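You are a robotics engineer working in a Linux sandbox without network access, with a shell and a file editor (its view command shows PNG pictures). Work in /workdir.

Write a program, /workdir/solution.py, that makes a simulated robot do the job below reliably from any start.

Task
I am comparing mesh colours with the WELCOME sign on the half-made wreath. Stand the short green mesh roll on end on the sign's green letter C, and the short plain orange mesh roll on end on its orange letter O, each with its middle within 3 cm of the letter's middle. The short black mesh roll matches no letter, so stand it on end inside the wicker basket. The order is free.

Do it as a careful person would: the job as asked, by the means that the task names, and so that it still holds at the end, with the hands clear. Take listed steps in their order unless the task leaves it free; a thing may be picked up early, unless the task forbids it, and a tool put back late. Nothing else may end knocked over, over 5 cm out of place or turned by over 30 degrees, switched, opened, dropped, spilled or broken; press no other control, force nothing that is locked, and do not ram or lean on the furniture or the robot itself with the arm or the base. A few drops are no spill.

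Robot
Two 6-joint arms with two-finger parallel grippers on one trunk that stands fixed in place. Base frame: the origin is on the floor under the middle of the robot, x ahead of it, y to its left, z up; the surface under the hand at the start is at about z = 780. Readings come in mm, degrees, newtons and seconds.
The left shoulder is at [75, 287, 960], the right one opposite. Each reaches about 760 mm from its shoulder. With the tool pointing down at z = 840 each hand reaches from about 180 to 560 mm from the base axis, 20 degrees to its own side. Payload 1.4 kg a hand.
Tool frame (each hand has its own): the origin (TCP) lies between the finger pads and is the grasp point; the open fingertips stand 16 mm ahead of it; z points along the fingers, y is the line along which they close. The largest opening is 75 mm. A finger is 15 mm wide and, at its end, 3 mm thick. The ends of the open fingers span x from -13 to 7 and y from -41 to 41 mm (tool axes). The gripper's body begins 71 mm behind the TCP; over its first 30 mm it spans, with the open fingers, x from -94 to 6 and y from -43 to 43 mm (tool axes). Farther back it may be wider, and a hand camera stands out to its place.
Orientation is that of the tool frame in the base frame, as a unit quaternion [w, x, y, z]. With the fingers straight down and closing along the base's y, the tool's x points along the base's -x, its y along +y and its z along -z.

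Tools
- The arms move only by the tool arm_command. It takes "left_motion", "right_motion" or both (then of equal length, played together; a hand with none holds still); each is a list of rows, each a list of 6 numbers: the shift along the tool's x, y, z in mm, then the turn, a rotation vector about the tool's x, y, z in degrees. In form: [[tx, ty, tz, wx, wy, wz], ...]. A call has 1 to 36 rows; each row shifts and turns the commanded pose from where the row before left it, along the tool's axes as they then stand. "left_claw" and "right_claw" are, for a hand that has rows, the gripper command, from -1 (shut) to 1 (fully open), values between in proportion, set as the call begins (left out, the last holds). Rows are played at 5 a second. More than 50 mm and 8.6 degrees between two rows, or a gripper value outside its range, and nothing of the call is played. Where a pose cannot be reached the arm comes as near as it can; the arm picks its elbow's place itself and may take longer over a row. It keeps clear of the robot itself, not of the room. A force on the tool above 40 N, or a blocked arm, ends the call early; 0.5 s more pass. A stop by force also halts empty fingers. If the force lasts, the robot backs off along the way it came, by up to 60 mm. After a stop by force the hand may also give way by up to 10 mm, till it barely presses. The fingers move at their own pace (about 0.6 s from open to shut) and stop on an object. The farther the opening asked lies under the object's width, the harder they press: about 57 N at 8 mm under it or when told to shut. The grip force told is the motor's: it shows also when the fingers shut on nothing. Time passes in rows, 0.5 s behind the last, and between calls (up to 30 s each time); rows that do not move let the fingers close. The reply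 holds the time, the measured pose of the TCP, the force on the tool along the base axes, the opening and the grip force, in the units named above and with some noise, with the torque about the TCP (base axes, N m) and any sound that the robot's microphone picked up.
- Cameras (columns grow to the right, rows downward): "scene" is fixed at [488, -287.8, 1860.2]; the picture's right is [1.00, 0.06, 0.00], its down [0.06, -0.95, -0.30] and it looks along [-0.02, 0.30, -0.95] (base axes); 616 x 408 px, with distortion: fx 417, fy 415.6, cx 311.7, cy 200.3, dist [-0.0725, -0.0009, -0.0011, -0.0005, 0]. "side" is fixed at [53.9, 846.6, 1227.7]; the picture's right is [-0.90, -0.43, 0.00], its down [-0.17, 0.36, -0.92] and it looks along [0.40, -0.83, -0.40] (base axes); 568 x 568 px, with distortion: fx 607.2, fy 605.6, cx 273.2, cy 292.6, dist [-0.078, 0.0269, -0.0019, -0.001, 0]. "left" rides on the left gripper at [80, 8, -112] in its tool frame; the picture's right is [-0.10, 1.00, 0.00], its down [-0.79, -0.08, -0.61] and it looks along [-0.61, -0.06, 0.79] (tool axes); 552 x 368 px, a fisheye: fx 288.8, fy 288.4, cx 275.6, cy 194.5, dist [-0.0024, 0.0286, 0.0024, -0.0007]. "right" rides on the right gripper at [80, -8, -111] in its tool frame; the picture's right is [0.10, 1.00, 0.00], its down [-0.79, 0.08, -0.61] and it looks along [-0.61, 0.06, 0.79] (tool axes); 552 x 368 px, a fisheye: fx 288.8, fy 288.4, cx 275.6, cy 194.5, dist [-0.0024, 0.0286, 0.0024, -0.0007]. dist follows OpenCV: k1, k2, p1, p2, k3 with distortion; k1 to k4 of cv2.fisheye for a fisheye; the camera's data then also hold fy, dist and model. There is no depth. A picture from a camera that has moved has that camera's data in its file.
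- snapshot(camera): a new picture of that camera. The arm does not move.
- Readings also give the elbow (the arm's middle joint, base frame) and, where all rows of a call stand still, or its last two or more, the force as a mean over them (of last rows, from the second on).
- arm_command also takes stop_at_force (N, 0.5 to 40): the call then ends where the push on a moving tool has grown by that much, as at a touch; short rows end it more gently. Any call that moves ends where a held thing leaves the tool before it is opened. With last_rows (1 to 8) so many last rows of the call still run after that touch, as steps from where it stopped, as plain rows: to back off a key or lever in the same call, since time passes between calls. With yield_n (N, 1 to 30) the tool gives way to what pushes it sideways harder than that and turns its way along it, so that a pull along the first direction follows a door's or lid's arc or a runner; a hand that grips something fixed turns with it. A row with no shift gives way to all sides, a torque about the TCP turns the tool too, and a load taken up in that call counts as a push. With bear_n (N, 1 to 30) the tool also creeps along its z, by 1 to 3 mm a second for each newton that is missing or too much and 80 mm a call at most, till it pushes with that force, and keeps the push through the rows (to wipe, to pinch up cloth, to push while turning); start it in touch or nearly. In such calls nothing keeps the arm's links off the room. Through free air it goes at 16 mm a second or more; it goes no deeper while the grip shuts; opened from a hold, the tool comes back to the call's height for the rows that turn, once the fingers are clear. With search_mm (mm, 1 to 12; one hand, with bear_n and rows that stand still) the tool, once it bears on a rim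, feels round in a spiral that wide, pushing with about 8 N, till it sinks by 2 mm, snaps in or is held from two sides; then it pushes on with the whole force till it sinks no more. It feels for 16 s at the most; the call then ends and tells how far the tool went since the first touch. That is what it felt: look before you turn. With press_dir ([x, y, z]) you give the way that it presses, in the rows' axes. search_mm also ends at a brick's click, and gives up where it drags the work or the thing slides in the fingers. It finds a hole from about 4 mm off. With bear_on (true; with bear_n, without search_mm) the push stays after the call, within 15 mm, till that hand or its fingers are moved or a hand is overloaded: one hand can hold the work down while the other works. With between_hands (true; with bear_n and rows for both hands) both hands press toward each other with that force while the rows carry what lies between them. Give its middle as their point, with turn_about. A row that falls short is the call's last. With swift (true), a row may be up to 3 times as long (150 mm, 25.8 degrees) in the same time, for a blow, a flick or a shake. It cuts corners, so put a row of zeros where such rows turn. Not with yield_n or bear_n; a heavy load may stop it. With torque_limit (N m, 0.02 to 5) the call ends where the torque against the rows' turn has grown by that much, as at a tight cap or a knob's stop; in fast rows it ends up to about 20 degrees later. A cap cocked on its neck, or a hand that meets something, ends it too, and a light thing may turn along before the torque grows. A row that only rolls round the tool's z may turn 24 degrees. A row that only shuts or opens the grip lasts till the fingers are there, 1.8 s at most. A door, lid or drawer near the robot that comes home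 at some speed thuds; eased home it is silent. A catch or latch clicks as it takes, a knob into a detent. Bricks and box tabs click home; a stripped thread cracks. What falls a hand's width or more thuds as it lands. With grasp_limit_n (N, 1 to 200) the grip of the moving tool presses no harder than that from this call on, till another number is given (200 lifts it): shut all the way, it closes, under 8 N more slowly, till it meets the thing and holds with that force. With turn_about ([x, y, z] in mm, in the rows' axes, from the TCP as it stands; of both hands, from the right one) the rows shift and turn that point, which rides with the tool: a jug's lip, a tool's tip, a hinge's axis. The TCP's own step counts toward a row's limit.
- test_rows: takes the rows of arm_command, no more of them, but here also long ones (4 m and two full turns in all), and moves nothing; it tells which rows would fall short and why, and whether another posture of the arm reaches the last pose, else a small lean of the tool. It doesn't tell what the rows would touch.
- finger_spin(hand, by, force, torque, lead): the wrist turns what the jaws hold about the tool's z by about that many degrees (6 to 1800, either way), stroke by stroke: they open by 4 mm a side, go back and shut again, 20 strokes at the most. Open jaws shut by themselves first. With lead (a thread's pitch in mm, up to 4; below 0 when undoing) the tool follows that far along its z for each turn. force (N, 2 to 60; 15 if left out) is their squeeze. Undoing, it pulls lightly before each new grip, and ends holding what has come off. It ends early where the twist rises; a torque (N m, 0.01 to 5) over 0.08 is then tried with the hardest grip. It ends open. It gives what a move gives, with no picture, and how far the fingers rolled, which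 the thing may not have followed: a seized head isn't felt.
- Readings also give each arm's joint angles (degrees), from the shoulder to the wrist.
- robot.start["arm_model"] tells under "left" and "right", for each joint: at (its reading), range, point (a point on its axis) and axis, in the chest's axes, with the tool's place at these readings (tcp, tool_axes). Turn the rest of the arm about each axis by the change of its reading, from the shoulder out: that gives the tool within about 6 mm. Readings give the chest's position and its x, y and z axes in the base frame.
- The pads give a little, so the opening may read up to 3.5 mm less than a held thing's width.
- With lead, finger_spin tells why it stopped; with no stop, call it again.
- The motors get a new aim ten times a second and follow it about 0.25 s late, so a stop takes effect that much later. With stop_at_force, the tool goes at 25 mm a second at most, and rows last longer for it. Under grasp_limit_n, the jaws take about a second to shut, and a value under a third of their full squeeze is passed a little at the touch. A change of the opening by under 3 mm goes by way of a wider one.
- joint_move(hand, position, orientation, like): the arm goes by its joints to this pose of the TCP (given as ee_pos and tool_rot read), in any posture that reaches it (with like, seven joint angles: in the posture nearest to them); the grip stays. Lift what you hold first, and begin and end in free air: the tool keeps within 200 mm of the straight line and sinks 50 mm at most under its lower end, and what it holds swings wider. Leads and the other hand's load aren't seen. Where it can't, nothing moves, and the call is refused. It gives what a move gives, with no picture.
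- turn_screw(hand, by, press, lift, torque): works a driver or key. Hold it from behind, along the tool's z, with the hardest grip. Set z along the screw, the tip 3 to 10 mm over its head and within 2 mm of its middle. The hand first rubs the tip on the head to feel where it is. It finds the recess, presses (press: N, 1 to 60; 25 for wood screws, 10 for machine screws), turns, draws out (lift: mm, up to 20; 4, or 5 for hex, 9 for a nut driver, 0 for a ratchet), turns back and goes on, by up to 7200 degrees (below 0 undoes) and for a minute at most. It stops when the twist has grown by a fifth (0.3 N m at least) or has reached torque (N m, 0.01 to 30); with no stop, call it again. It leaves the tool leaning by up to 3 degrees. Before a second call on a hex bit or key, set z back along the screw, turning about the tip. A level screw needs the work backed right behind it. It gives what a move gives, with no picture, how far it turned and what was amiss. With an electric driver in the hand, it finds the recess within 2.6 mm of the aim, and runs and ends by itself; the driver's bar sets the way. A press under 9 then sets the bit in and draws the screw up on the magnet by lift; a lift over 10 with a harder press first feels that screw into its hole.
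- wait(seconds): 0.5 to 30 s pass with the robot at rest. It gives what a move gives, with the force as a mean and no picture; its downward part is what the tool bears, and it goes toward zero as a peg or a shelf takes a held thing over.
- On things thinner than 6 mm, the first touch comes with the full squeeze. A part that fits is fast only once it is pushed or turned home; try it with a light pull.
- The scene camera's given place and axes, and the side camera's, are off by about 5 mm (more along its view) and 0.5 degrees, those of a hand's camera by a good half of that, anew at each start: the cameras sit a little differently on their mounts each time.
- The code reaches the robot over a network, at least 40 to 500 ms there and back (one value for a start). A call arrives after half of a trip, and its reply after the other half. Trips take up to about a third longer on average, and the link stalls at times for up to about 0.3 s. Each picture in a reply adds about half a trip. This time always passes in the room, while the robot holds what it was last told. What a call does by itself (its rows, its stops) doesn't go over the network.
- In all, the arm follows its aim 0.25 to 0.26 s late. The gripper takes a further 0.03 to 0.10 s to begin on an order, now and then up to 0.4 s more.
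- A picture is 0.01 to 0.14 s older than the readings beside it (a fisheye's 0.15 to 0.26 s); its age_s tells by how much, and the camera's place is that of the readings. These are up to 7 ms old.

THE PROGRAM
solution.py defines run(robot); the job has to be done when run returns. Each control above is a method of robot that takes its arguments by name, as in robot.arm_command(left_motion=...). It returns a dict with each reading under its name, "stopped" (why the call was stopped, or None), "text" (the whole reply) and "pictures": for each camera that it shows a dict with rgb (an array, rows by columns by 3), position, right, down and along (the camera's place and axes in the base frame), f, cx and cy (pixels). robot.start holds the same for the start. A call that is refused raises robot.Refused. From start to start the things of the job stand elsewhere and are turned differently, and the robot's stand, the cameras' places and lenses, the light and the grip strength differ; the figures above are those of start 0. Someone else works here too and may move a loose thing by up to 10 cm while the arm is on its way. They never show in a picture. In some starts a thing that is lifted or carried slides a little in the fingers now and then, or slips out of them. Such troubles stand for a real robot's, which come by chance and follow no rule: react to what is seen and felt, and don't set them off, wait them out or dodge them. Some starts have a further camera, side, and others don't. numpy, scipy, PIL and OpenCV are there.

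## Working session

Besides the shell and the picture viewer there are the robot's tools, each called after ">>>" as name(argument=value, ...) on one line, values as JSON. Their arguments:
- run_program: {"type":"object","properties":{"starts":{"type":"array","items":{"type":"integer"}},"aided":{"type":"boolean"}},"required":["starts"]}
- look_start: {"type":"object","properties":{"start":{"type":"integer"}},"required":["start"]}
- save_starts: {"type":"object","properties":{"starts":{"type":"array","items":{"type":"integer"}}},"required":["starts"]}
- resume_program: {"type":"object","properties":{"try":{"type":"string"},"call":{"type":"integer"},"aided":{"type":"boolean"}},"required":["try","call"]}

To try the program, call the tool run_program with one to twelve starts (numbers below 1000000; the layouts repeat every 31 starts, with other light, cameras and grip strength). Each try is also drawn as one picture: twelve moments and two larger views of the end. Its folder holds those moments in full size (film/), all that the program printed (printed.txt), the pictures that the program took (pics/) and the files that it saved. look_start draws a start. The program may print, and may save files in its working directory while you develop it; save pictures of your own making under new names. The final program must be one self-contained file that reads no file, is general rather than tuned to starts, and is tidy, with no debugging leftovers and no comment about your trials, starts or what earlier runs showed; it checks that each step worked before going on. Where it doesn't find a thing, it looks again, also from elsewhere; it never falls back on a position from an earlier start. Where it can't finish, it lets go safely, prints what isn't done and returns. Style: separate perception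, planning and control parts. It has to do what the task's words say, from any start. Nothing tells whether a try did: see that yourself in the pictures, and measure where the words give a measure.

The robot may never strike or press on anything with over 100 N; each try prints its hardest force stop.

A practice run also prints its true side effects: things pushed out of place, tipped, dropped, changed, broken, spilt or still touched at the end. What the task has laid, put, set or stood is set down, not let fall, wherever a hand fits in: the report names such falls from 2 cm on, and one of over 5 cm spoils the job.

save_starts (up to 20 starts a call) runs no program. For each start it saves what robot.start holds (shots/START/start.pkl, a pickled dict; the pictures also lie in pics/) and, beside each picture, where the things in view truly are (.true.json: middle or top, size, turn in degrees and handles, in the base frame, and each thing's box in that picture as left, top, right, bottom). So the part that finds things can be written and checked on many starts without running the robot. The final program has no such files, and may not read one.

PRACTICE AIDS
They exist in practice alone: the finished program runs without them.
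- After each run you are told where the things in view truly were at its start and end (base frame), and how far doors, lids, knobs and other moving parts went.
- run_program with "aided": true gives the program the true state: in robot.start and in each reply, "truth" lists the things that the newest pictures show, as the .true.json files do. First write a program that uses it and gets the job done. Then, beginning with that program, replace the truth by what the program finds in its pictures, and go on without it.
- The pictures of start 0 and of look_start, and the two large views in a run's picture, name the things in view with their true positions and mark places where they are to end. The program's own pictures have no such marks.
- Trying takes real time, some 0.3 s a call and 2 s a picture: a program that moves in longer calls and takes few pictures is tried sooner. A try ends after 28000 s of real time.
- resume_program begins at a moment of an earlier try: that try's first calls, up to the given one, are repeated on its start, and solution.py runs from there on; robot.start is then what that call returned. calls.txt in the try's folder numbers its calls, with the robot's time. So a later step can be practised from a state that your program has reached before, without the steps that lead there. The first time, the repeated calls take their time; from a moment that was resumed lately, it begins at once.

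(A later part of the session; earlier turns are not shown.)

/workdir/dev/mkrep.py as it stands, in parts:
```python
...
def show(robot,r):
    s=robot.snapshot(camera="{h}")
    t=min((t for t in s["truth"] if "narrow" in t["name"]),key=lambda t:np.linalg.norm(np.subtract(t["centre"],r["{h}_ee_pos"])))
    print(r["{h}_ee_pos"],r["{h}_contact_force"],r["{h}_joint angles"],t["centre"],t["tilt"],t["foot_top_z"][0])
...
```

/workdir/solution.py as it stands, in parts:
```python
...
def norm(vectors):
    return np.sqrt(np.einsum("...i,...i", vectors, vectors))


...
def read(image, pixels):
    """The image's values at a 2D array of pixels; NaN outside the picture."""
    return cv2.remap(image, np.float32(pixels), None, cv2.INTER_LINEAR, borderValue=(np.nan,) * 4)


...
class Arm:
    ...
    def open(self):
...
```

```bash
cd /workdir && cat parts/2_planning.py
```

```text
# --------------------------------------------------------------------------------------
# Planning
# --------------------------------------------------------------------------------------

GRIP_DEPTH = 30.0        # the TCP's distance from the roll's upper end
GRIP_AHEAD = 5.0         # the roll's axis lies this far ahead of the TCP
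GRIP_PITCHES = {6: 2.0, 10: 0.5, 15: 0.0, 25: 0.0, 35: 0.5, 45: 0.3, 55: 0.0, 65: 0.0, 80: 0.3,
                100: 1.0, 115: 1.0, 130: 1.0, 150: 1.0, -45: 1.0, -30: 1.0, -10: 1.0}    # with costs
HOVER = 62.0             # from a grasp up to where the fingers are clear of the roll
LIFT = 32.0              # a carried roll's height over what it passes
ROOMY, TIGHT = 45.0, 6.0    # clearances that cost nothing, and that are just allowed
LETTER_SPREAD = 11.0     # each roll keeps this far off its letter's middle, for the fingers' sake
LETTER_AIM, LETTER_ACCEPT = 22.0, 26.0
CLEAR_Z = TABLE_Z + 190  # with the TCP this high, a steep hand passes over everything
# Polar poses (see Space.polar) of the left hand, with the bearing counted from the sign's.
SIGN_VIEWS = np.array([[400, 30, 1030, 20, -30, 75], [650, 15, 1030, -20, 30, 35],
                       [600, -15, 1030, 40, -30, 45], [400, -30, 1070, 20, 30, 55]], float)
AWKWARD = 14.0           # beyond this cost a roll is rather moved in two steps


def beyond(*excesses):
    """Signed distance to a box or cylinder, from the excess over its half size in each direction."""
    return (np.sqrt(sum(np.maximum(e, 0) ** 2 for e in excesses))
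            + np.minimum(np.maximum.reduce(excesses), 0))


def block_distance(xy, z, half, top):
    return beyond(np.abs(xy[..., 0]) - half[0], np.abs(xy[..., 1]) - half[1], z - top)


def roll_distance(roll, points):
    offset = points - roll.centre
    along = offset @ roll.axis
    across = np.sqrt(np.maximum(norm(offset) ** 2 - along ** 2, 0))
    return beyond(across - ROLL_RADIUS, np.abs(along) - ROLL_LENGTH / 2)


def basket_wall_distance(basket, points):
    z = points[..., 2]
    flare = np.clip((z - TABLE_Z) / (BASKET_RIM_Z - TABLE_Z), 0, 1)[..., None]
    half = BASKET_FOOT_HALF + flare * (BASKET_RIM_HALF - BASKET_FOOT_HALF)
    corner = 25.0
    excess = np.abs(basket.to_own(points)) - half + corner
    outside = beyond(excess[..., 0], excess[..., 1]) - corner
    return beyond(np.abs(outside + BASKET_WALL / 2) - BASKET_WALL / 2, z - BASKET_RIM_Z)


class Space:
    """The room that one arm has among the things, the trunk and the other arm."""

    def __init__(self, chain, world, other_arm):
        self.chain, self.world = chain, world
        centres, radii = other_arm
        self.other_centres, self.other_radii = centres[::3], radii[::3] + 20

    def clearance(self, q, load=None):
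        """The least gap in each posture. Gaps to surfaces of well-known height count for more."""
        world = self.world
        points, radii = self.chain.balls(q, OPEN_WIDTH if load is None else 2 * ROLL_RADIUS, load)
        xy, z = points[..., :2], points[..., 2]
        gaps = [(1.5, z - TABLE_Z - 2),
                (1.3, beyond(np.abs(xy[..., 0] - 57) - 118, np.abs(xy[..., 1]) - 420, np.abs(z - 865) - 30)),
                (1.0, norm(xy - [-30, 0]) - 30),
                (1.5, np.where(radii < Chain.ARM_RADIUS, norm(xy - self.chain.base[:2]) - 60, np.inf))]
        gaps += [(1.0, roll_distance(roll, points)) for roll in world.rolls.values()]
        if world.basket is not None:
            gaps.append((1.2, basket_wall_distance(world.basket, points)))
        if world.sign is not None:
            own = world.sign.to_own(points)
            gaps.append((1.5, block_distance(own, z, SIGN_HALF, SIGN_Z)))
            gaps.append((1.5, block_distance(own, z, [170, 112], SIGN_Z - 8)))    # wire frame
            gaps.append((1.0, block_distance(own - [-175, 135], z, [105, 95], TABLE_Z + 110)))    # curls
        gaps += [(1.0, norm(points - c) - r) for c, r in zip(self.other_centres, self.other_radii)]
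        return np.min([weight * (gap - radii).min(-1) for weight, gap in gaps], 0)

    def rate(self, poses, load=None):
        """Joint angles, margins to their limits and clearances (-inf out of reach) of poses."""
        q, margin = self.chain.joints(poses)
        clearance = np.full(margin.shape, -np.inf)
        if (margin >= 0).any():
            clearance[margin >= 0] = self.clearance(q[margin >= 0], load)
        return q, margin, clearance

    def admits(self, grasp):
        """Whether the hand can come down to a grasp without touching anything else."""
        q, margin = self.chain.joints(np.array([grasp, self.above(grasp, HOVER)]))
        return margin.min() > -Chain.LEEWAY and self.clearance(q).min() > TIGHT / 2

    def above(self, poses, height):
        """The poses raised, and drawn back or tilted up as little as the arm's reach needs."""
        poses = raised(poses, height)
        back = unit(self.chain.base[:2] - poses[..., :2])
        for _ in range(8 + int(height) // 6):
            q, _ = self.chain.joints(poses)
            poses[..., :2] += 2.5 * back * (q[..., 2:3] < Chain.LOWEST[2] + 0.5)
            poses[..., 5] -= 1.5 * (q[..., 3] > Chain.HIGHEST[3] - 1)
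        return poses

    def polar(self, poses):
        """Poses as radius and bearing from the shoulder, with the heading against the bearing."""
        out = poses.copy()
        xy = poses[..., :2] - self.chain.base[:2]
        out[..., 0], out[..., 1] = norm(xy), atan2(xy[..., 1], xy[..., 0])
        out[..., 3] = wrap(poses[..., 3] - out[..., 1])
        return out

    def cartesian(self, polar):
        out = polar.copy()
        out[..., :2] = self.chain.base[:2] + polar[..., :1] * turn(2, polar[..., 1])[..., :2, 0]
        out[..., 3] = polar[..., 3] + polar[..., 1]
        return out

    def postures(self, poses):
        return self.chain.joints(poses)[0]

    def route(self, start, goal, load=None):
        """The cheapest way between two poses as (poses, cost), or None.

        Cost grows with length, with nearness to things, and with the height of a carried roll.
        The legs of the way are straight in polar poses or, failing that, in joint angles.
        """
        postures = np.clip(self.postures(np.array([start, goal])), Chain.LOWEST + 0.3, Chain.HIGHEST - 0.3)
        ends, end_clearance = self.chain.pose(postures), self.clearance(postures, load).min()
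        random = np.random.default_rng(0)
        polar, by_joints = (self.polar, self.cartesian), (self.postures, self.chain.pose)
        for count, (encode, decode) in ((0, polar), (36, polar), (80, polar), (80, by_joints)):
            stops = np.vstack([ends, self.waypoints(ends, count, random)]) if count else ends
            nodes, (first, second) = encode(stops), np.triu_indices(len(stops), 1)
            lengths = travel(stops[first], stops[second]) + 1
            steps = np.ceil(lengths / 20).astype(int) + 1
            edge = np.repeat(np.arange(len(steps)), steps)
            share = (np.arange(len(edge)) - (np.cumsum(steps) - steps)[edge] + 0.5) / steps[edge]
            poses = decode(nodes[first][edge] + share[:, None] * (nodes[second] - nodes[first])[edge])
            _, _, clearance = self.rate(poses, load)
            if not count and clearance.min() < min(end_clearance - 2, ROOMY):
                continue
            toll = 1 + 3 * crowding(clearance, min(TIGHT, end_clearance - 2))
            if load is not None:
                toll += np.maximum(poses[:, 2] - ends[:, 2].min(), 0) / 40
            graph = np.zeros((len(nodes), len(nodes)))
            graph[first, second] = np.bincount(edge, toll) * lengths / steps + 30
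            costs, previous = dijkstra(graph, directed=False, indices=1, return_predecessors=True)
            if np.isfinite(costs[0]):
                way, node = [nodes[:1]], 0
                while node != 1:
                    way.append(np.linspace(nodes[node], nodes[previous[node]], 41)[1:])
                    node = previous[node]
                return decode(np.vstack(way)), costs[0]
        return None

    def waypoints(self, ends, count, random):
        """Poses over both ends of a way, and scattered round the line between them."""
        over = [self.above(ends, height) for height in (45, 90, 140)]
        start, goal = self.polar(ends)
        scattered = start + random.uniform(0, 1, (count, 3))[:, [0, 0, 0, 1, 2, 2]] * (goal - start)
        scattered += random.normal(0, [70, 15, 0, 20, 0, 0], (count, 6))
        scattered[::2, 2] += random.uniform(0, 170, len(scattered[::2]))
        poses = np.vstack(over + [self.cartesian(scattered)])
        return poses[self.chain.joints(poses)[1] >= 0]

    def best_grasps(self, rolls, grip):
        """For each of the rolls, the cost and the pose of the best way to hold it with this grip."""
        spins = turn(2, np.arange(-180, 180, 6.0)) @ swing(grip.axis, UP)
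        spins = np.concatenate([spins, turn(0, 180.0) @ spins])
        axes = np.array([swing(UP, roll.axis) for roll in rolls])[:, None] @ spins
        poses = as_pose(np.array([roll.centre for roll in rolls])[:, None] - axes @ grip.centre, axes)
        q, _, clearance = self.rate(poses)
        fine = clearance > TIGHT
        if fine.any():
            clearance[fine] = np.minimum(clearance[fine], self.rate(self.above(poses[fine], HOVER))[2])
        margins = np.minimum(q - Chain.LOWEST, Chain.HIGHEST - q)
        costs = crowding(clearance, TIGHT) + (q[..., 4] / 60) ** 2 + (q[..., 5] / 90) ** 2
        costs += (ramp(margins, 8, 0) ** 2).sum(-1) + (poses[..., 4] / 15) ** 2
        best = costs.argmin(1)
        return costs.min(1), poses[np.arange(len(rolls)), best]

    def look_pose(self, grasp):
        """A pose over a grasp, clear of all standing rolls, from which the hand sees the place."""
        pose = grasp.copy()
        pose[2], pose[5] = CLEAR_Z, np.clip(pose[5], 45, 90)
        return self.above(raised(pose, -150), 150)

    def sign_views(self, place):
        """Poses from which the hand sees a far place, with the wrist turned in different ways."""
        side = self.chain.side
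        polar = SIGN_VIEWS * [1, side, 1, side, side, 1]
        polar[:, 1] += atan2(*(place - self.chain.base[:2])[::-1])
        return self.cartesian(polar)


def crowding(clearance, least):
    """The cost of passing so near to something."""
    return np.where(clearance > least, (np.clip(ROOMY - clearance, 0, 60) / 16) ** 3, np.inf)


def travel(start, end):
    """About how far the parts of the hand move between poses."""
    return norm(end[..., :3] - start[..., :3]) + 2.5 * norm(wrap(end[..., 3:] - start[..., 3:]))


def nominal_grip(pitch):
    """A standing roll, in the axes of a tool that holds it at this pitch."""
    roll = Roll(np.array([GRIP_AHEAD, 0, GRIP_DEPTH - ROLL_LENGTH / 2]), UP)
    return roll.in_tool(np.array([0, 0, 0, 0, 0, pitch], float))


GRIPS = [(nominal_grip(pitch), cost) for pitch, cost in GRIP_PITCHES.items()]


def pose_for(grip, roll, near):
    """The pose closest to `near` in which a roll held as `grip` comes to be where `roll` is."""
    axes = tool_axes(near)
    held_axis = axes @ grip.axis
    axes = swing(held_axis, roll.axis * np.sign(held_axis @ roll.axis)) @ axes
    return as_pose(roll.centre - axes @ grip.centre, axes)


def is_done(world, colour):
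    roll = world.rolls.get(colour)
    if roll is None or not roll.stands:
        return False
    if colour == "black":
        return world.basket is not None and (
            np.abs(world.basket.to_own(roll.centre)) < BASKET_FOOT_HALF - ROLL_RADIUS).all()
    return world.sign is not None and (
        norm(world.sign.to_own(roll.centre) - LETTER_OF[colour]) < LETTER_ACCEPT)


def free_of_rolls(world, spots, gap):
    """Which of these places for a roll keep the gap to all others."""
    points = np.array([[spot.centre + t * spot.axis for t in (-45, 0, 45)] for spot in spots])
    free = np.ones(len(spots), bool)
    for roll in world.rolls.values():
        free &= roll_distance(roll, points).min(1) > ROLL_RADIUS + gap
    return free


def goal_spots(world, colour):
    """The places where a roll may end, and their costs."""
    if colour == "black":
        own = lattice(45, 15, 15).reshape(-1, 2)
        costs = norm(own / [30, 15]) ** 2
        spots = [Roll.on_end(xy, BASKET_FLOOR_Z) for xy in world.basket.to_base(own)]
    else:
        letter = LETTER_OF[colour]
        outward = np.sign(letter[0] - np.mean(list(LETTER_OF.values()), 0)[0])
        middle = world.sign.to_base(letter)
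        inward = unit(min((Chain(hand).base[:2] - middle for hand in HANDS), key=norm))
        spots, costs = [], []
        # A letter at the end of the arm's reach is met a little short, or with the foot first.
        for spread, short, tilt in product(LETTER_SPREAD - np.arange(0, 9, 4), range(0, 22, 3), (0, 2, 4, 6)):
            if np.hypot(spread, short) <= LETTER_AIM:
                axis = np.append(np.sin(np.radians(tilt)) * inward, np.cos(np.radians(tilt)))
                xy = world.sign.to_base(letter + [outward * spread, -short])
                spots.append(Roll.on_end(xy, SIGN_Z, axis))
                costs.append(((LETTER_SPREAD - spread) / 2.5) ** 2 + (short / 5) ** 2 + (tilt / 2.5) ** 2)
    return spots, np.where(free_of_rolls(world.without(colour), spots, 12), costs, np.inf)


def staging_spots(world, roll):
    """Free places to put a roll down and take it anew: between the things, so on the table."""
    taken = [(world.sign, SIGN_HALF + 20)] + [(world.basket, BASKET_RIM_HALF)] * (world.basket is not None)
    corners = [other.centre[:2] for other in (roll, *world.rolls.values())]
    corners += [*world.sign.to_base(SIGN_HALF * [[1, -1], [-1, -1]]), *(frame.origin for frame, _ in taken)]
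    xy = np.mean(corners, 0) + lattice(400, 600, 50).reshape(-1, 2)
    xy = xy[Delaunay(corners).find_simplex(xy) >= 0]
    for frame, half in taken:
        xy = xy[(np.abs(frame.to_own(xy)) > half + (70 if roll.stands else 110)).any(1)]
    spots = [Roll.on_end(p, TABLE_Z) for p in xy]
    if not roll.stands:
        spots += [Roll.lying(p, TABLE_Z, heading) for p in xy[::2] for heading in (0, 45, 90, 135)]
    free = free_of_rolls(world, spots, 50) if spots else []
    return [spot for spot, is_free in zip(spots, free) if is_free]


@dataclass
class Transfer:
    """One roll, taken by one hand and put down at a spot."""
    cost: float
    colour: str
    hand: str
    grip: Roll
    pick: np.ndarray
    place: np.ndarray
    spot: Roll
    to_goal: bool = True


def carry_height(world, roll):
    """How far a roll is lifted off its place, or held over it, at the ends of its way."""
    return LIFT + world.in_basket(roll) * (BASKET_RIM_Z - BASKET_FLOOR_Z)


def transfers(spaces, colour, roll, spots, spot_costs, tried):
    """The best transfer to any of the spots, for each hand and grip that allows one. Repeats cost more."""
    for hand, space in spaces.items():
        for grip, grip_cost in GRIPS:
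            (pick_cost,), (pick,) = space.best_grasps([roll], grip)
            if np.isfinite(pick_cost):
                costs, places = space.best_grasps(spots, grip)
                repeats = sum((plan.colour, plan.hand) == (colour, hand) and plan.grip is grip for plan in tried)
                costs += spot_costs + pick_cost + grip_cost + 2 * repeats ** 2
                i = costs.argmin()
                if np.isfinite(costs[i]):
                    yield Transfer(costs[i], colour, hand, grip, pick, places[i], spots[i])


def onward_costs(spaces, starts, spots, spot_costs):
    """For each start, the cost of the best transfer from there to any of the spots."""
    best = np.full(len(starts), np.inf)
    for space in spaces.values():
        for grip, grip_cost in GRIPS:
            place_cost = (space.best_grasps(spots, grip)[0] + spot_costs).min()
            if np.isfinite(place_cost):
                best = np.minimum(best, space.best_grasps(starts, grip)[0] + place_cost + grip_cost)
    return best


def best_carried(world, spaces, candidates):
    """Of the cheapest candidates, the best one with its way from pick to place counted in."""
    best = None
    for plan in sorted(candidates, key=lambda plan: plan.cost)[:4]:
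        if best is not None and plan.cost + 3 > best.cost:
            break
        space = spaces[plan.hand]
        found = space.route(space.above(plan.pick, carry_height(world, world.rolls[plan.colour])),
                            space.above(plan.place, carry_height(world, plan.spot)),
                            plan.grip)
        if found is not None and (best is None or plan.cost + found[1] / 400 < best.cost):
            best = replace(plan, cost=plan.cost + found[1] / 400)
    return best


def plan_transfer(world, spaces, colour, tried):
    """The next transfer for a roll: to its goal, or else to a place from which it can get there."""
    roll = world.rolls[colour]
    spots, spot_costs = goal_spots(world, colour)
    best = best_carried(world, spaces, transfers(spaces, colour, roll, spots, spot_costs, tried))
    stages = staging_spots(world.without(colour), roll) if best is None or best.cost > AWKWARD else []
    if stages:
        costs = onward_costs(spaces, stages, spots, spot_costs) + AWKWARD / 2
        staged = best_carried(world, spaces, transfers(spaces, colour, roll, stages, costs, tried))
        if best is None or (staged is not None and staged.cost < best.cost):
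            best = staged and replace(staged, to_goal=False)
    return best


def amend(plan, space, anywhere):
    """A transfer under way, fitted to the present grip and world. Failing that, to any free place."""
    world, origin = space.world, plan.grip.from_tool(plan.pick)
    free = [origin, *staging_spots(world, origin)]
    choices = [goal_spots(world, plan.colour) if plan.to_goal else ([plan.spot], 0),
               (free, [norm(spot.centre - origin.centre) / 100 for spot in free])]
    for spots, spot_costs in choices[anywhere:]:
        costs, places = space.best_grasps(spots, plan.grip)
        costs += spot_costs
        if np.isfinite(costs.min()):
            return replace(plan, place=places[costs.argmin()], spot=spots[costs.argmin()])
    raise Trouble(f"there is no free place for the {plan.colour} roll")


def placing_cost(world, spaces, colour):
    spots, spot_costs = goal_spots(world, colour)
    return min((space.best_grasps(spots, grip)[0] + spot_costs).min()
               for space in spaces.values() for grip, _ in GRIPS)


def choose_transfer(world, colours, spaces_in, tried):
    """The transfer to do next: an easy one that does not block the way to the other letter."""
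    rated = []
    for colour in colours:
        plan = plan_transfer(world, spaces_in(world.without(colour)), colour, tried)
        if plan is None:
            continue
        rating = plan.cost
        for other in set(colours) & set(LETTER_OF) - {colour} if colour in LETTER_OF else ():
            after = replace(world, rolls={**world.rolls, colour: plan.spot})
            rating += min(placing_cost(after, spaces_in(after.without(other)), other), 100) - 3
        rated.append((rating, plan))
    return min(rated, key=lambda item: item[0])[1] if rated else None
```

```bash
cd /workdir && cat parts/3_control.py parts/4_job.py; cat dev/harness.py; cat dev/mkrep.py
```

```text
# --------------------------------------------------------------------------------------
# Control
# --------------------------------------------------------------------------------------

FAST, CARRY, SLOW = 42.0, 26.0, 12.0    # top speeds, in mm a row
BEARING_LAG = 7.0                       # a hand this far above its aim rests on something


class Link:
    """The calls to the robot, and its latest readings."""

    def __init__(self, robot):
        self.robot, self.readings = robot, dict(robot.start)

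    def call(self, name, **arguments):
        try:
            reply = getattr(self.robot, name)(**arguments)
        except self.robot.Refused as refusal:
            raise Trouble(f"{name} was refused: {refusal}") from None
        self.readings.update(reply)
        return reply


class Arm:
    """Moves one arm along given poses, with the joints' friction allowed for."""
    FRICTION_LAG = np.array([0.18, 0.6, 0.5, 0.43, 0.3, 0.22])
    SAG = np.array([0, 0.1, 0.2, -0.13, 0, 0])
    REST = [[0.0] * 6]

    def __init__(self, link, hand):
        self.link, self.hand = link, hand
        self.chain = self.as_read = Chain(hand)    # calibration replaces the first
        self.aim = self.joints           # the posture wanted
        self.sent = None                 # the posture commanded, while it is known
        self.direction = np.zeros(6)     # which way each joint moved last, -1 to 1

    @property
    def joints(self):
        return self.chain.from_reading(self.link.readings[f"{self.hand}_joint angles"])

    @property
    def pose(self):
        return self.chain.pose(self.joints)

    @property
    def aimed_pose(self):
        return self.chain.pose(self.aim)

    @property
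    def width(self):
        return self.link.readings[f"{self.hand}_gripper_width"]

    @property
    def holds(self):
        return 2 * ROLL_RADIUS - 12 < self.width < 2 * ROLL_RADIUS + 8

    def balls(self):
        return self.chain.balls(self.joints, self.width)

    def anchor(self):
        """Rows are relative, so command the present posture outright to know where they begin."""
        self.aim = self.sent = self.joints
        self.direction = np.zeros(6)
        places, _, tool = self.as_read.links(self.sent)
        try:
            self.link.call("joint_move", hand=self.hand, position=places[-1].tolist(),
                           orientation=np.roll(Rotation.from_matrix(tool).as_quat(), 1).tolist(),
                           like=self.chain.to_reading(self.sent).tolist())
        except Trouble as trouble:
            print(f"{trouble}; going on from the posture as read")

    def play(self, rows, **options):
        reply = self.link.call("arm_command", **{f"{self.hand}_motion": rows}, **options)
        if reply["stopped"] or "out of reach" in reply["text"]:
            self.aim, self.sent = self.joints, None
            raise Trouble(f"the {self.hand} arm stopped: {reply['stopped'] or 'out of reach'}")

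    def follow(self, poses, speed):
        """Move through closely spaced poses, easing in and out."""
        if self.sent is None:
            self.anchor()
        path = np.vstack([self.aim, self.chain.joints(poses)[0]])
        path[1:] = np.clip(path[1:], Chain.LOWEST - Chain.LEEWAY, Chain.HIGHEST + Chain.LEEWAY)
        places, _, tools = self.chain.links(path)
        turns = np.degrees(Rotation.from_matrix(np.swapaxes(tools[:-1], 1, 2) @ tools[1:]).magnitude())
        durations = np.maximum(norm(np.diff(places[-1], axis=0)) / speed, turns / 6.5)
        durations = np.maximum(durations, np.abs(np.diff(path, axis=0)).max(1) / 12)
        clock = np.concatenate([[0], np.cumsum(durations + 1e-6)])
        cuts = np.linspace(0, clock[-1], int(clock[-1] // 30) + 2)
        for begin, end in zip(cuts, cuts[1:]):
            count = int(np.ceil(end - begin)) + 3 * (end - begin > 1)
            rise = np.arange(1, count + 1) / 4
            pace = np.cumsum(np.minimum(np.minimum(rise, rise[::-1]), 1))
            times = begin + (end - begin) * pace / pace[-1]
            self.play(self.rows(np.column_stack([np.interp(times, clock, q) for q in path.T])))

    def rows(self, postures):
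        """The rows that take the arm through these postures."""
        sent = [self.sent]
        for posture in postures:
            self.direction = np.clip(self.direction + 3 * (posture - self.aim) / self.FRICTION_LAG, -1, 1)
            self.aim = posture
            sent.append(posture - self.SAG + self.direction * self.FRICTION_LAG)
        self.sent = sent[-1]
        places, _, tools = self.as_read.links(np.array(sent))
        back = np.swapaxes(tools[:-1], 1, 2)
        shifts = np.einsum("nij,nj->ni", back, np.diff(places[-1], axis=0))
        return np.hstack([shifts, Rotation.from_matrix(back @ tools[1:]).as_rotvec(degrees=True)]).tolist()

    def move_straight(self, pose, speed=SLOW):
        start = self.aimed_pose
        step = np.concatenate([pose[:3] - start[:3], wrap(pose[3:] - start[3:])])
        self.follow(np.linspace(start, start + step, 21)[1:], speed)

    def reach(self, pose, speed=SLOW):
        """Move straight to a pose, and make up for where the soft joints come to rest."""
        self.move_straight(pose, speed)
        for _ in range(2):
            miss = pose[:3] - self.pose[:3]
            if not 3 < norm(miss) < 14:
                break
            self.move_straight(self.aimed_pose + np.append(0.8 * miss, np.zeros(3)))
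        if norm(pose[:3] - self.pose[:3]) >= 14:
            raise Trouble(f"the {self.hand} hand did not get to its place")

    def touch_down(self, pose, farthest):
        """Lower what is held to a pose and on until it bears the hand, then stop pressing."""
        for depth in np.arange(0, farthest, 4):
            self.move_straight(raised(pose, -depth))
            lag = self.pose[2] - self.aimed_pose[2]
            if lag > BEARING_LAG:
                self.move_straight(raised(self.aimed_pose, lag - 3))
                return
        raise Trouble("nothing to stand the roll on was felt")

    def shut(self):
        self.play(self.REST * 3, **{f"{self.hand}_claw": -1})
        if not self.holds:
            raise Trouble("the fingers did not close on a roll")

    def open(self):
        for _ in range(3):
            with suppress(Trouble):
                self.play(self.REST * 3, **{f"{self.hand}_claw": 1})
            if self.width > OPEN_WIDTH - 8:
                return
        raise Trouble(f"the {self.hand} hand does not open")


# --------------------------------------------------------------------------------------
# The job
# --------------------------------------------------------------------------------------

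# Postures of the left arm, mirrored for the right, in which it is out of the way and sees the table.
LOOKOUT = np.array([24.0, -22, 94, 76, -34, 68])
OTHER_LOOKOUT = np.array([-10.0, -26, 100, 82, 15, -30])
MOST_TRANSFERS = 6      # of one roll
MOST_IDLE_ROUNDS = 3


class Job:
    def __init__(self, robot):
        self.link = Link(robot)
        self.arms = {hand: Arm(self.link, hand) for hand in HANDS}
        self.eyes = Eyes(self.link, self.arms)
        self.world = World()
        self.left_to_do = list(ERRANDS)
        self.tried = []

    def run(self):
        self.calibrate()
        earlier_shots, unsure, idle_rounds = self.eyes.first_shots, True, 0
        while self.left_to_do and idle_rounds < MOST_IDLE_ROUNDS:
            plan = self.next_transfer(earlier_shots, unsure)
            earlier_shots, unsure = [], plan is None or not self.transfer(plan)
            idle_rounds = idle_rounds + 1 if plan is None else 0

    def next_transfer(self, earlier_shots, thorough):
        """Take the hands out of the way, see what is left to do, and plan the next step if there is one."""
        try:
            self.withdraw()
            missing = self.look_round(earlier_shots, thorough)
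        except Trouble as trouble:
            print(f"While looking round: {trouble}.")
            return None
        self.left_to_do = [colour for colour in ERRANDS if colour in missing or not is_done(self.world, colour)]
        possible = [colour for colour in self.left_to_do
                    if not {colour, "sign" if colour in LETTER_OF else "basket"} & set(missing)
                    and sum(plan.colour == colour for plan in self.tried) < MOST_TRANSFERS]
        return choose_transfer(self.world, possible, self.spaces, self.tried)

    def spaces(self, world):
        return {hand: Space(self.arms[hand].chain, world, self.arms[other].balls())
                for hand, other in (HANDS, HANDS[::-1])}

    def space(self, arm, ignoring=None):
        return self.spaces(self.world.without(ignoring))[arm.hand]

    def go(self, arm, goal, load=None):
        found = self.space(arm).route(arm.aimed_pose, goal, load)
        if found is None:
            raise Trouble(f"there is no free way for the {arm.hand} arm")
        arm.follow(found[0], FAST if load is None else CARRY)

    def rise(self, arm, height):
        arm.move_straight(self.space(arm).above(arm.aimed_pose, height))

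    def withdraw(self, lookout=LOOKOUT):
        """Take both hands straight up out of the things, and then out of the way."""
        for arm in self.arms.values():
            posture = lookout * [arm.chain.side, 1, 1, 1, arm.chain.side, arm.chain.side]
            if np.abs(arm.joints - posture).max() > 3:
                if arm.aimed_pose[2] < CLEAR_Z - 25:
                    self.rise(arm, CLEAR_Z - arm.aimed_pose[2])
                self.go(arm, arm.chain.pose(posture))

    def calibrate(self):
        """Show the sign to both hands from several sides, to learn where the hands truly are."""
        self.withdraw()
        shots = []
        for aside in (0, 150, -150):
            fixed = self.eyes.shoot(*(name for name in self.eyes.rig.cameras if name not in HANDS))
            sign = self.eyes.spot_sign(fixed + shots)
            toward = (TABLE_MIDDLE if sign is None else sign.origin) + [0, aside]
            shots = [shot for arm in self.arms.values() for shot in self.tour(arm, toward)]
            sign = sign or self.eyes.spot_sign(shots)
            if sign and (found := fit_to_sign(self.eyes.rig, sign, fixed + shots)):
                self.eyes.rig, self.world.sign = found
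                for hand, arm in self.arms.items():
                    arm.chain = self.eyes.rig.chains[hand]
                return
        raise Trouble("the sign was not found")

    def tour(self, arm, toward):
        arm.open()
        shots = []
        for pose in self.space(arm).sign_views(toward):
            self.go(arm, pose)
            shots += self.eyes.shoot(arm.hand)
        self.withdraw()
        return shots

    def look_round(self, earlier_shots, thorough):
        """Survey the table, from a second place too if need be, and tell what does not show."""
        shots = earlier_shots + self.eyes.shoot()
        missing = [] if thorough else self.eyes.survey(self.world, shots)
        if thorough or missing:
            self.withdraw(OTHER_LOOKOUT)
            missing = self.eyes.survey(self.world, shots + self.eyes.shoot())
            self.withdraw()
        return missing

    def transfer(self, plan):
        """Carry out a plan, end with an empty hand, and tell whether all went well."""
        arm = self.arms[plan.hand]
        self.tried.append(plan)
        try:
            plan, hold = self.pick(arm, plan)
            self.world.rolls[plan.colour] = self.deliver(arm, plan, hold).settled()
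            arm.open()
            self.rise(arm, HOVER + 8)
            self.confirm(arm, plan.colour)
            return True
        except Trouble as trouble:
            print(f"While moving the {plan.colour} roll: {trouble}.")
            self.let_go(arm, plan.colour)
            return False

    def let_go(self, arm, colour):
        """Open the hand, after setting down right here what it has lifted."""
        if arm.holds and colour not in self.world.rolls:
            with suppress(Trouble):
                arm.touch_down(arm.aimed_pose, arm.pose[2] - TABLE_Z)
        arm.open()

    def confirm(self, arm, colour):
        seen = self.eyes.close_up(arm, colour, self.world)
        if seen is None:
            raise Trouble("it does not show where it is expected")
        return seen

    def aim_grasp(self, arm, plan, farthest):
        """The plan, with its grasp moved to where the hand now sees the roll."""
        roll = self.world.rolls[plan.colour] = self.confirm(arm, plan.colour)
        grasp = pose_for(plan.grip, roll, plan.pick)
        if norm(grasp[:3] - plan.pick[:3]) > farthest or not self.space(arm, plan.colour).admits(grasp):
            raise Trouble("the planned grasp does not suit how things now stand")
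        return replace(plan, pick=grasp)

    def pick(self, arm, plan):
        """Take hold of the roll, looking at it anew at each stage of the approach, and lift it."""
        self.go(arm, self.space(arm).look_pose(plan.pick))
        self.eyes.glance(self.world)
        plan = self.aim_grasp(arm, plan, 50)
        self.go(arm, self.space(arm).above(plan.pick, HOVER))
        plan = self.aim_grasp(arm, plan, 25)
        arm.reach(self.space(arm).above(plan.pick, HOVER))
        arm.reach(plan.pick)
        plan = self.aim_grasp(arm, plan, 20)
        if norm(plan.pick[:3] - arm.pose[:3]) > 4:
            arm.reach(plan.pick)
        arm.shut()
        roll = self.world.rolls.pop(plan.colour)
        grip = roll.in_tool(arm.pose)
        between_pads = np.array([1, 0, 1])
        hold = Hold(Roll(grip.centre * between_pads, unit(grip.axis * between_pads)), self.eyes.view_of_fingers(arm))
        self.rise(arm, carry_height(self.world, roll))
        return plan, hold

    def check_grip(self, arm, plan, hold):
        """The plan, with the grip brought up to date if the roll has slid in the fingers."""
        hold.update(self.eyes.view_of_fingers(arm))
        if not arm.holds:
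            raise Trouble("it is no longer in the fingers")
        return replace(plan, grip=hold.grip)

    def deliver(self, arm, plan, hold):
        """Carry the roll until it rests on its spot, or else on a free one, and tell where it rests."""
        for attempt in range(7):
            anywhere = attempt > 4
            try:
                plan = amend(self.check_grip(arm, plan, hold), self.space(arm), anywhere)
                place = plan.place
                self.go(arm, self.space(arm).above(place, carry_height(self.world, plan.spot)), plan.grip)
                self.eyes.glance(self.world)
                plan = amend(self.check_grip(arm, plan, hold), self.space(arm), anywhere)
                if travel(place, plan.place) > 15:
                    continue
                arm.reach(raised(plan.place, 12))
                arm.touch_down(raised(arm.aimed_pose, -12), 36)
                plan = self.check_grip(arm, plan, hold)
                rest = plan.grip.from_tool(arm.pose)
                if rest.distance_to(plan.spot) < 20:
                    return rest
                raise Trouble("it does not rest as planned")
            except Trouble as trouble:
                if not arm.holds:
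                    raise
                print(f"Trying again to set the {plan.colour} roll down: {trouble}.")
                self.rise(arm, np.clip(plan.place[2] + carry_height(self.world, plan.spot) - arm.pose[2], 10, 120))
        raise Trouble("it could not be brought to rest")


def run(robot):
    job = Job(robot)
    try:
        job.run()
    except Trouble as trouble:
        print(f"Stopped: {trouble}.")
    for colour in job.left_to_do:
        print(f"Not done: the {colour} roll was not seen standing {ERRANDS[colour]}.")
    if not job.left_to_do:
        print("Done: all three rolls stand in their places.")


# ---- practice harness (not part of the final program)
import pickle as _pickle, time as _time
LOG, TRUE, NO_SIDE = [], {}, False
np.set_printoptions(precision=1, suppress=True, linewidth=200)
class _Recorder:
    def __init__(self, robot):
        self._r, self.Refused, self.start = robot, robot.Refused, robot.start
        if NO_SIDE: self.start = {**robot.start, 'pictures': {k: v for k, v in robot.start['pictures'].items() if k != 'side'}}
        self._last = {}
        self._note('start', {}, robot.start)
    def _note(self, name, args, r):
        self._last.update({k: v for k, v in r.items() if k.startswith(('left_', 'right_', 'time_s'))})
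        for t in r.get('truth') or []: TRUE[t['name']] = t
        LOG.append({**self._last, **r, 'call': name, 'args': args, 'true': {k: v for k, v in TRUE.items() if 'narrow' in k or 'basket' in k or 'welcome' in k}})
    def __getattr__(self, name):
        def call(**args):
            r = getattr(self._r, name)(**args)
            self._note(name, args, r)
            return r
        return call
_play = Arm.play
def _logged_play(self, rows, **o):
    aim = self.aim.copy()
    try: _play(self, rows, **o)
    finally: LOG[-1].update(hand=self.hand, aim=aim)
Arm.play = _logged_play
import sys as _sys
_shoot = Eyes.shoot
def _logged_shoot(self, *names):
    n = len(LOG); shots = _shoot(self, *names)
    f = _sys._getframe(1); stack = []
    while f and f.f_code.co_name != 'run': stack += [f.f_code.co_name] * (f.f_code.co_name not in stack + ['g']); f = f.f_back
    for r in LOG[n + 1:]:
        r.update(tag='/'.join(stack[::-1]), group=n, chains={h: (a.chain.offsets, a.chain.base - a.as_read.base) for h, a in self.arms.items()},
                 cams={k: (c.position, c.axes) for k, c in self.rig.cameras.items()})
    return shots
Eyes.shoot = _logged_shoot
DBG = []
def _tr(c):
    t = TRUE.get(f'narrow {c} mesh roll')
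    return t and np.array(t['centre'])
def _world_line(w):
    o = ['%s %s%s' % (c, r.centre - (0 if _tr(c) is None else _tr(c)), '' if r.stands else ' LYING %.0f' % atan2(r.axis[1], r.axis[0])) for c, r in w.rolls.items()]
    if w.basket: o.append('basket %s' % (np.r_[w.basket.origin - TRUE['basket']['top'][:2], wrap(2 * (w.basket.yaw - TRUE['basket']['yaw'])) / 2] if 'basket' in TRUE else np.r_[w.basket.origin, w.basket.yaw]))
    return ' '.join(o) + ' sign %s' % np.r_[w.sign.origin - TRUE.get('welcome sign', {'centre': [0, 0]})['centre'][:2], w.sign.yaw]
def _wrap(cls, name, after):
    f = getattr(cls, name)
    def g(self, *a):
        import copy
        DBG.clear(); before = copy.deepcopy([x for x in a if isinstance(x, (World, Transfer))])
        r = f(self, *a); after(self, a, r, before); return r
    setattr(cls, name, g)
def _after_survey(tag):
    def after(self, a, r, before):
        import dataclasses
        LOG[-1].update(world_before=dataclasses.asdict(before[0]), world=dataclasses.asdict(a[0]))
        print(len(LOG) - 1, 'glance' if len(a) > 2 else 'survey', r, _world_line(a[0]), '|', ' / '.join(' '.join('%.1f' % x[1] for x in d) for d in DBG))
    return after
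_wrap(Eyes, 'survey', _after_survey('survey'))
def _after_close(self, a, r, before):
    a = (a[0], a[1], a[2].rolls[a[1]]); DBG.insert(0, 9)
    LOG[-1].update(colour=a[1], guess=a[2].guess, seen=r and r.guess)
    B = turn(2, a[0].pose[3])
    print(len(LOG) - 1, ' close', LOG[-1]['tag'].split('/')[1], a[1], '%.2f' % DBG[-1], r and 'moved %.1f %s tilt %s' % (r.distance_to(a[2]), (r.centre - a[2].centre) @ B, np.degrees((r.axis - a[2].axis) @ B)), r and _tr(a[1]) is not None and 'err %s' % ((r.centre - _tr(a[1])) @ B))
_wrap(Eyes, 'close_up', _after_close)
def _after_hold(self, a, r, before):
    LOG[-1].update(grip=self.grip.guess, first_grip=self.first_grip.guess)
    print(len(LOG) - 1, ' hold', self.slide, 'best %s %.2f old %.2f' % DBG[-1])
_wrap(Hold, 'update', _after_hold)
_transfer = Job.transfer
def transfer(self, plan):
    print(len(LOG) - 1, 'PLAN', plan.colour, plan.hand, round(plan.cost, 1), plan.pick, plan.place, plan.to_goal, self.world.sign.to_own(plan.spot.foot))
    return _transfer(self, plan)
Job.transfer = transfer
_run = run
def run(robot):
    t = _time.process_time()
    import contextlib, io
    out = io.StringIO()
    try:
        with contextlib.redirect_stdout(out): _run(_Recorder(robot))
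    finally:
        open('out.txt', 'w').write(out.getvalue()); print('\n'.join(l[:150] for l in out.getvalue().strip().split('\n') if not l[:1].isdigit()))
        _pickle.dump(LOG, open('log.pkl', 'wb'))
        print('cpu %.0f s, %d pictures' % (_time.process_time() - t, sum(len(r['pictures']) for r in LOG)))
from lib import *
run,i,mode=sys.argv[1],int(sys.argv[2]),sys.argv[3]
L=pickle.load(open(f'/workdir/runs/{run}/log.pkl','rb'));h=L[i]['hand'];rows=L[i]['args'][h+'_motion']
open('/workdir/solution.py','w').write(f'''
import numpy as np
from scipy.spatial.transform import Rotation
ROWS={rows!r}
def show(robot,r):
    s=robot.snapshot(camera="{h}")
    t=min((t for t in s["truth"] if "narrow" in t["name"]),key=lambda t:np.linalg.norm(np.subtract(t["centre"],r["{h}_ee_pos"])))
    print(r["{h}_ee_pos"],r["{h}_contact_force"],r["{h}_joint angles"],t["centre"],t["tilt"],t["foot_top_z"][0])
def run(robot):
    r=robot.wait(seconds=0.5);show(robot,r)
    if "{mode}"=="high":
        T=Rotation.from_quat(np.roll(r["{h}_tool_rot"],-1)).as_matrix()
        show(robot,robot.arm_command({h}_motion=[[*(T.T@[0,0,10]),0,0,0]]*3))
    n=2 if "{mode}"=="pieces" else 99
    for k in range(0,len(ROWS),n): show(robot,robot.arm_command({h}_motion=ROWS[k:k+n]))
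    show(robot,robot.wait(seconds=0.5))
''');print(len(rows))
```

```bash
cd /workdir/dev && python3 mkrep.py 023_start323 167 pieces; sed -n 160,172p ../runs/023_start323/calls.txt | cut -c1-160
```

```text
21
160 284.6 s snapshot
161 286.2 s arm_command
162 287.3 s wait
163 287.4 s snapshot
164 289.2 s arm_command
165 290.3 s wait
166 290.4 s snapshot
167 295.8 s arm_command
168 296.9 s wait
169 297.0 s snapshot
170 297.1 s snapshot
171 297.3 s snapshot
172 297.4 s snapshot
```

>>> resume_program(try="023_start323", call=166, aided=true)

```text
start 323: the program ran to its end; ended at 306 s after 26 calls; force stops 0; side effects: narrow roll is still touched; picture: runs/024_start323/film.png
truly, at the start (base frame, mm): narrow black mesh roll middle [418.0, 39.0, 850.0], turned 169.0 degrees; basket top [362.0, 459.0, 788.0], turned -116.0 degrees; narrow green mesh roll middle [314.0, 115.0, 850.0], turned -46.0 degrees; welcome sign middle [763.0, 22.0, 801.0], turned -84.0 degrees; narrow orange mesh roll middle [337.0, 17.0, 850.0], turned -91.0 degrees; sign face top [774.0, -99.0, 803.0], turned -85.0 degrees; narrow white mesh roll middle [385.0, -300.0, 850.0], turned -90.0 degrees; curl basket middle [362.0, 459.0, 825.0], turned -116.0 degrees
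truly, at the end (base frame, mm): narrow black mesh roll middle [360.0, 453.0, 858.0], turned -161.0 degrees; narrow green mesh roll middle [742.0, 36.0, 900.0], turned -12.0 degrees; welcome sign middle [763.0, 22.0, 801.0], turned -84.0 degrees; narrow orange mesh roll middle [774.0, -47.0, 873.0], turned -134.0 degrees; sign face top [774.0, -99.0, 803.0], turned -85.0 degrees; tied mesh curl middle [808.0, 105.0, 814.0], its own corners [[821.0, 94.0, 810.0], [820.0, 135.0, 813.0], [804.0, 130.0, 812.0], [793.0, 77.0, 810.0]], 100% lying open; tied mesh curl middle [818.0, 140.0, 840.0], its own corners [[812.0, 97.0, 825.0], [837.0, 178.0, 834.0], [831.0, 178.0, 832.0], [795.0, 104.0, 826.0]], 56% lying open; tied mesh curl middle [815.0, 170.0, 871.0], its own corners [[781.0, 158.0, 878.0], [821.0, 209.0, 853.0], [838.0, 196.0, 862.0], [803.0, 145.0, 887.0]], 32% lying open; tied mesh curl middle [863.0, 143.0, 858.0], its own corners [[871.0, 103.0, 856.0], [866.0, 183.0, 859.0], [859.0, 183.0, 842.0], [857.0, 103.0, 839.0]], 60% lying open; tied mesh curl middle [857.0, 113.0, 813.0], its own corners [[880.0, 86.0, 795.0], [864.0, 152.0, 809.0], [850.0, 152.0, 810.0], [838.0, 84.0, 808.0]], 81% lying open; wreath middle [832.0, 37.0, 793.0], turned -90.0 degrees; tied mesh curl middle [800.0, 194.0, 832.0], its own corners [[797.0, 221.0, 834.0], [831.0, 211.0, 832.0], [822.0, 185.0, 828.0], [771.0, 165.0, 819.0]], 100% lying open; tied mesh curl middle [860.0, 208.0, 872.0], its own corners [[889.0, 226.0, 878.0], [878.0, 255.0, 872.0], [840.0, 185.0, 852.0], [855.0, 161.0, 871.0]], 90% lying open; tied mesh curl middle [902.0, 167.0, 863.0], its own corners [[950.0, 159.0, 867.0], [879.0, 197.0, 863.0], [874.0, 182.0, 837.0], [909.0, 118.0, 850.0]], 81% lying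 open; tied mesh curl middle [910.0, 122.0, 807.0], its own corners [[922.0, 88.0, 792.0], [911.0, 155.0, 811.0], [900.0, 156.0, 809.0], [905.0, 91.0, 791.0]], 66% lying open; tied mesh curl middle [937.0, 140.0, 841.0], its own corners [[966.0, 126.0, 833.0], [929.0, 174.0, 831.0], [919.0, 164.0, 832.0], [936.0, 112.0, 836.0]], 70% lying open
[327.2, 117.0, 910.0] [-0.8, -2.3, -3.2] [11.4, -4.7, 0.0, 162.9, -46.1, 36.4, -16.0] [316.0, 114.0, 883.0] 0 813.0
[343.6, 109.0, 906.8] [-3.1, 2.3, 2.2] [13.3, -0.5, 0.0, 160.0, -48.0, 39.8, -14.3] [332.0, 108.0, 881.0] 0 810.0
[385.5, 93.4, 907.4] [-3.1, 1.8, 1.9] [15.9, 7.3, 0.0, 152.4, -50.7, 45.9, -11.2] [374.0, 92.0, 883.0] 0 813.0
[434.2, 76.2, 908.4] [-4.7, 1.9, 1.6] [18.0, 15.1, 0.0, 142.3, -50.1, 51.8, -9.6] [423.0, 75.0, 885.0] 0 814.0
[482.6, 63.9, 911.5] [-5.0, 2.9, 1.4] [19.2, 21.4, 0.0, 132.1, -47.5, 57.4, -8.2] [471.0, 62.0, 889.0] 2 818.0
[531.2, 52.8, 913.9] [-3.6, 2.9, 0.5] [19.8, 28.2, 0.0, 120.7, -44.0, 62.0, -6.9] [520.0, 51.0, 891.0] 2 820.0
[582.2, 44.1, 916.2] [-6.3, 3.3, 2.1] [19.8, 35.5, 0.0, 107.7, -39.0, 65.8, -5.9] [570.0, 42.0, 894.0] 2 823.0
[633.2, 38.2, 918.5] [-5.7, 1.7, -1.5] [19.6, 43.3, 0.0, 93.1, -32.7, 69.6, -5.6] [621.0, 35.0, 895.0] 2 824.0
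[683.7, 34.9, 920.4] [-10.4, 3.1, 1.0] [19.3, 52.3, 0.0, 76.1, -25.1, 73.4, -5.2] [672.0, 31.0, 898.0] 3 827.0
[734.6, 37.7, 926.3] [-8.3, 3.3, 1.1] [18.4, 63.3, 0.0, 53.8, -14.8, 76.5, -4.6] [722.0, 34.0, 903.0] 3 832.0
[755.1, 38.3, 922.1] [2.2, -0.3, 1.9] [18.2, 71.1, 0.0, 38.8, -7.0, 78.0, -4.2] [745.0, 34.0, 908.0] 4 837.0
[757.7, 38.3, 923.6] [-4.2, 1.5, 0.5] [18.1, 72.3, 0.0, 36.4, -6.0, 78.0, -4.2] [742.0, 36.0, 900.0] 3 828.0
[757.8, 38.3, 923.7] [-3.7, 1.2, 0.5] [18.1, 72.3, 0.0, 36.4, -6.0, 78.0, -4.2] [742.0, 36.0, 900.0] 3 828.0
```

```bash
cd /workdir/dev && python3 mkrep.py 023_start323 167 same; grep -n "hold\|PLAN" ../runs/023_start323/out.txt | cut -c1-200
```

```text
21
2:49 PLAN black left 4.8 [416.8  40.2 888.5   0.    1.5  79.2] [363.1 454.3 898.   30.    0.   80. ] True [-472.5 -359.3]
7:72  hold [0. 0. 0.] best [-0.4  0.   0.4] 0.87 old 0.87
9:80  hold [0. 0. 0.] best [0. 0. 0.] 0.84 old 0.84
10:88  hold [0. 0. 0.] best [0. 0. 0.] 0.81 old 0.81
13:98 PLAN orange right 3.0 [338.   12.8 888.3  60.   -0.6  15.2] [767.4 -57.2 912.7  18.    0.1  13. ] True [75.2 -1.4]
18:119  hold [-3.  -0.4  1. ] best [-3.  -0.4  1. ] 0.94 old 0.38
20:127  hold [-3.  -0.4  1. ] best [-2.6 -0.8 -0.2] 0.86 old 0.86
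21:135  hold [-3.  -0.4  1. ] best [-2.6 -0.4  0.2] 0.86 old 0.85
24:145 PLAN green left 8.3 [314.8 121.1 890.2 -66.    0.4  10. ] [754.6  36.6 913.3 -30.    0.6   6. ] True [-11.  -3.]
29:166  hold [0. 0. 0.] best [0. 0. 0.] 0.98 old 0.98
31:174  hold [-0.6 -2.6 -6.4] best [-0.6 -2.6 -6.4] 0.84 old 0.23
32:180  hold [-0.6 -2.6 -6.4] best [-0.6 -2.2 -6.4] 0.84 old 0.84
```

>>> resume_program(try="023_start323", call=166, aided=true)

```text
start 323: the program ran to its end; ended at 298 s after 6 calls; force stops 0; side effects: narrow roll is still touched; picture: runs/025_start323/film.png
truly, at the start (base frame, mm): narrow black mesh roll middle [418.0, 39.0, 850.0], turned 169.0 degrees; basket top [362.0, 459.0, 788.0], turned -116.0 degrees; narrow green mesh roll middle [314.0, 115.0, 850.0], turned -46.0 degrees; welcome sign middle [763.0, 22.0, 801.0], turned -84.0 degrees; narrow orange mesh roll middle [337.0, 17.0, 850.0], turned -91.0 degrees; sign face top [774.0, -99.0, 803.0], turned -85.0 degrees; narrow white mesh roll middle [385.0, -300.0, 850.0], turned -90.0 degrees; curl basket middle [362.0, 459.0, 825.0], turned -116.0 degrees
truly, at the end (base frame, mm): narrow black mesh roll middle [360.0, 453.0, 858.0], turned -161.0 degrees; narrow green mesh roll middle [744.0, 35.0, 904.0], turned -10.0 degrees; welcome sign middle [763.0, 22.0, 801.0], turned -84.0 degrees; narrow orange mesh roll middle [774.0, -47.0, 873.0], turned -134.0 degrees; sign face top [774.0, -99.0, 803.0], turned -85.0 degrees; tied mesh curl middle [808.0, 105.0, 814.0], its own corners [[821.0, 94.0, 810.0], [820.0, 135.0, 813.0], [804.0, 130.0, 812.0], [793.0, 77.0, 810.0]], 100% lying open; tied mesh curl middle [818.0, 140.0, 840.0], its own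 corners [[812.0, 97.0, 825.0], [837.0, 178.0, 834.0], [831.0, 178.0, 832.0], [795.0, 104.0, 826.0]], 56% lying open; tied mesh curl middle [815.0, 170.0, 871.0], its own corners [[781.0, 158.0, 878.0], [821.0, 209.0, 853.0], [838.0, 196.0, 862.0], [803.0, 145.0, 887.0]], 32% lying open; tied mesh curl middle [863.0, 143.0, 858.0], its own corners [[871.0, 103.0, 856.0], [866.0, 183.0, 859.0], [859.0, 183.0, 842.0], [857.0, 103.0, 839.0]], 60% lying open; tied mesh curl middle [857.0, 113.0, 813.0], its own corners [[880.0, 86.0, 795.0], [864.0, 152.0, 809.0], [850.0, 152.0, 810.0], [838.0, 84.0, 808.0]], 81% lying open; wreath middle [832.0, 37.0, 793.0], turned -90.0 degrees; tied mesh curl middle [800.0, 194.0, 832.0], its own corners [[797.0, 221.0, 834.0], [831.0, 211.0, 832.0], [822.0, 185.0, 828.0], [771.0, 165.0, 819.0]], 100% lying open; tied mesh curl middle [860.0, 208.0, 872.0], its own corners [[889.0, 226.0, 878.0], [878.0, 255.0, 872.0], [840.0, 185.0, 852.0], [855.0, 161.0, 871.0]], 90% lying open; tied mesh curl middle [902.0, 167.0, 863.0], its own corners [[950.0, 159.0, 867.0], [879.0, 197.0, 863.0], [874.0, 182.0, 837.0], [909.0, 118.0, 850.0]], 81% lying open; tied mesh curl middle [910.0, 122.0, 807.0], its own corners [[922.0, 88.0, 792.0], [911.0, 155.0, 811.0], [900.0, 156.0, 809.0], [905.0, 91.0, 791.0]], 66% lying open; tied mesh curl middle [937.0, 140.0, 841.0], its own corners [[966.0, 126.0, 833.0], [929.0, 174.0, 831.0], [919.0, 164.0, 832.0], [936.0, 112.0, 836.0]], 70% lying open
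[327.1, 116.9, 910.1] [-0.2, -1.1, -2.3] [11.4, -4.7, 0.0, 162.9, -46.1, 36.4, -16.0] [316.0, 114.0, 883.0] 0 813.0
[758.7, 37.2, 930.5] [3.7, -0.8, 1.6] [18.2, 72.2, 0.0, 35.6, -5.6, 78.1, -4.3] [753.0, 32.0, 932.0] 6 860.0
[758.4, 37.6, 928.0] [2.3, -1.4, 1.1] [18.2, 72.2, 0.0, 35.8, -5.7, 78.1, -4.3] [744.0, 35.0, 904.0] 3 832.0
```

```bash
cd /workdir/dev && python3 - <<'E'
s=open('mkrep.py').read()
s=s.replace("""    show(robot,robot.wait(seconds=0.5))
''')""","""    for _ in range(14):
        s=robot.snapshot(camera="{h}")
        t=min((t for t in s["truth"] if "narrow" in t["name"]),key=lambda t:np.linalg.norm(np.subtract(t["centre"],[750,35,900])))
        print(s.get("time_s"),s.get("{h}_ee_pos"),s.get("{h}_joint angles"),t["centre"],t["tilt"])
''')""")
open('mkrep.py','w').write(s)
E
python3 mkrep.py 023_start323 167 same; python3 - <<'E'
import sys; sys.path.insert(0,'/workdir')
import solution, numpy as np
np.set_printoptions(precision=1,suppress=True)
print(np.array(solution.ROWS))
E
```

```text
21
[[ 2.4  4.3  6.6 -0.6  0.3 -0.7]
 [-2.5  8.7  9.  -1.1 -0.  -0.1]
 [-3.9 13.1 13.5 -1.6 -0.  -0.2]
 [-5.2 17.3 18.1 -2.1 -0.1 -0.2]
 [-5.2 17.1 18.2 -2.1 -0.1 -0.2]
 [-2.2 16.  17.9 -2.   0.6 -0.8]
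 [-5.5 16.7 18.5 -2.1 -0.1 -0.2]
 [-5.5 16.5 18.6 -2.1 -0.1 -0.2]
 [-5.5 16.3 18.8 -2.1 -0.1 -0.2]
 [-5.5 16.1 19.  -2.1 -0.1 -0.2]
 [-5.5 15.9 19.1 -2.1 -0.1 -0.2]
 [-5.4 15.7 19.3 -2.1 -0.1 -0.2]
 [-5.2 17.3 18.8 -2.2 -0.1 -0.3]
 [-5.2 17.2 19.  -2.2 -0.1 -0.3]
 [-5.3 15.1 19.8 -2.  -0.1 -0.2]
 [-5.2 14.9 19.9 -2.  -0.1 -0.2]
 [-5.2 14.7 20.  -2.  -0.1 -0.2]
 [-4.7 13.3 18.5 -1.8 -0.1 -0.2]
 [-2.7  7.7 11.  -1.1 -0.  -0.1]
 [-1.5  3.9  5.9 -0.6 -0.  -0.1]
 [-0.6  1.8  2.5 -0.3 -0.  -0. ]]
```

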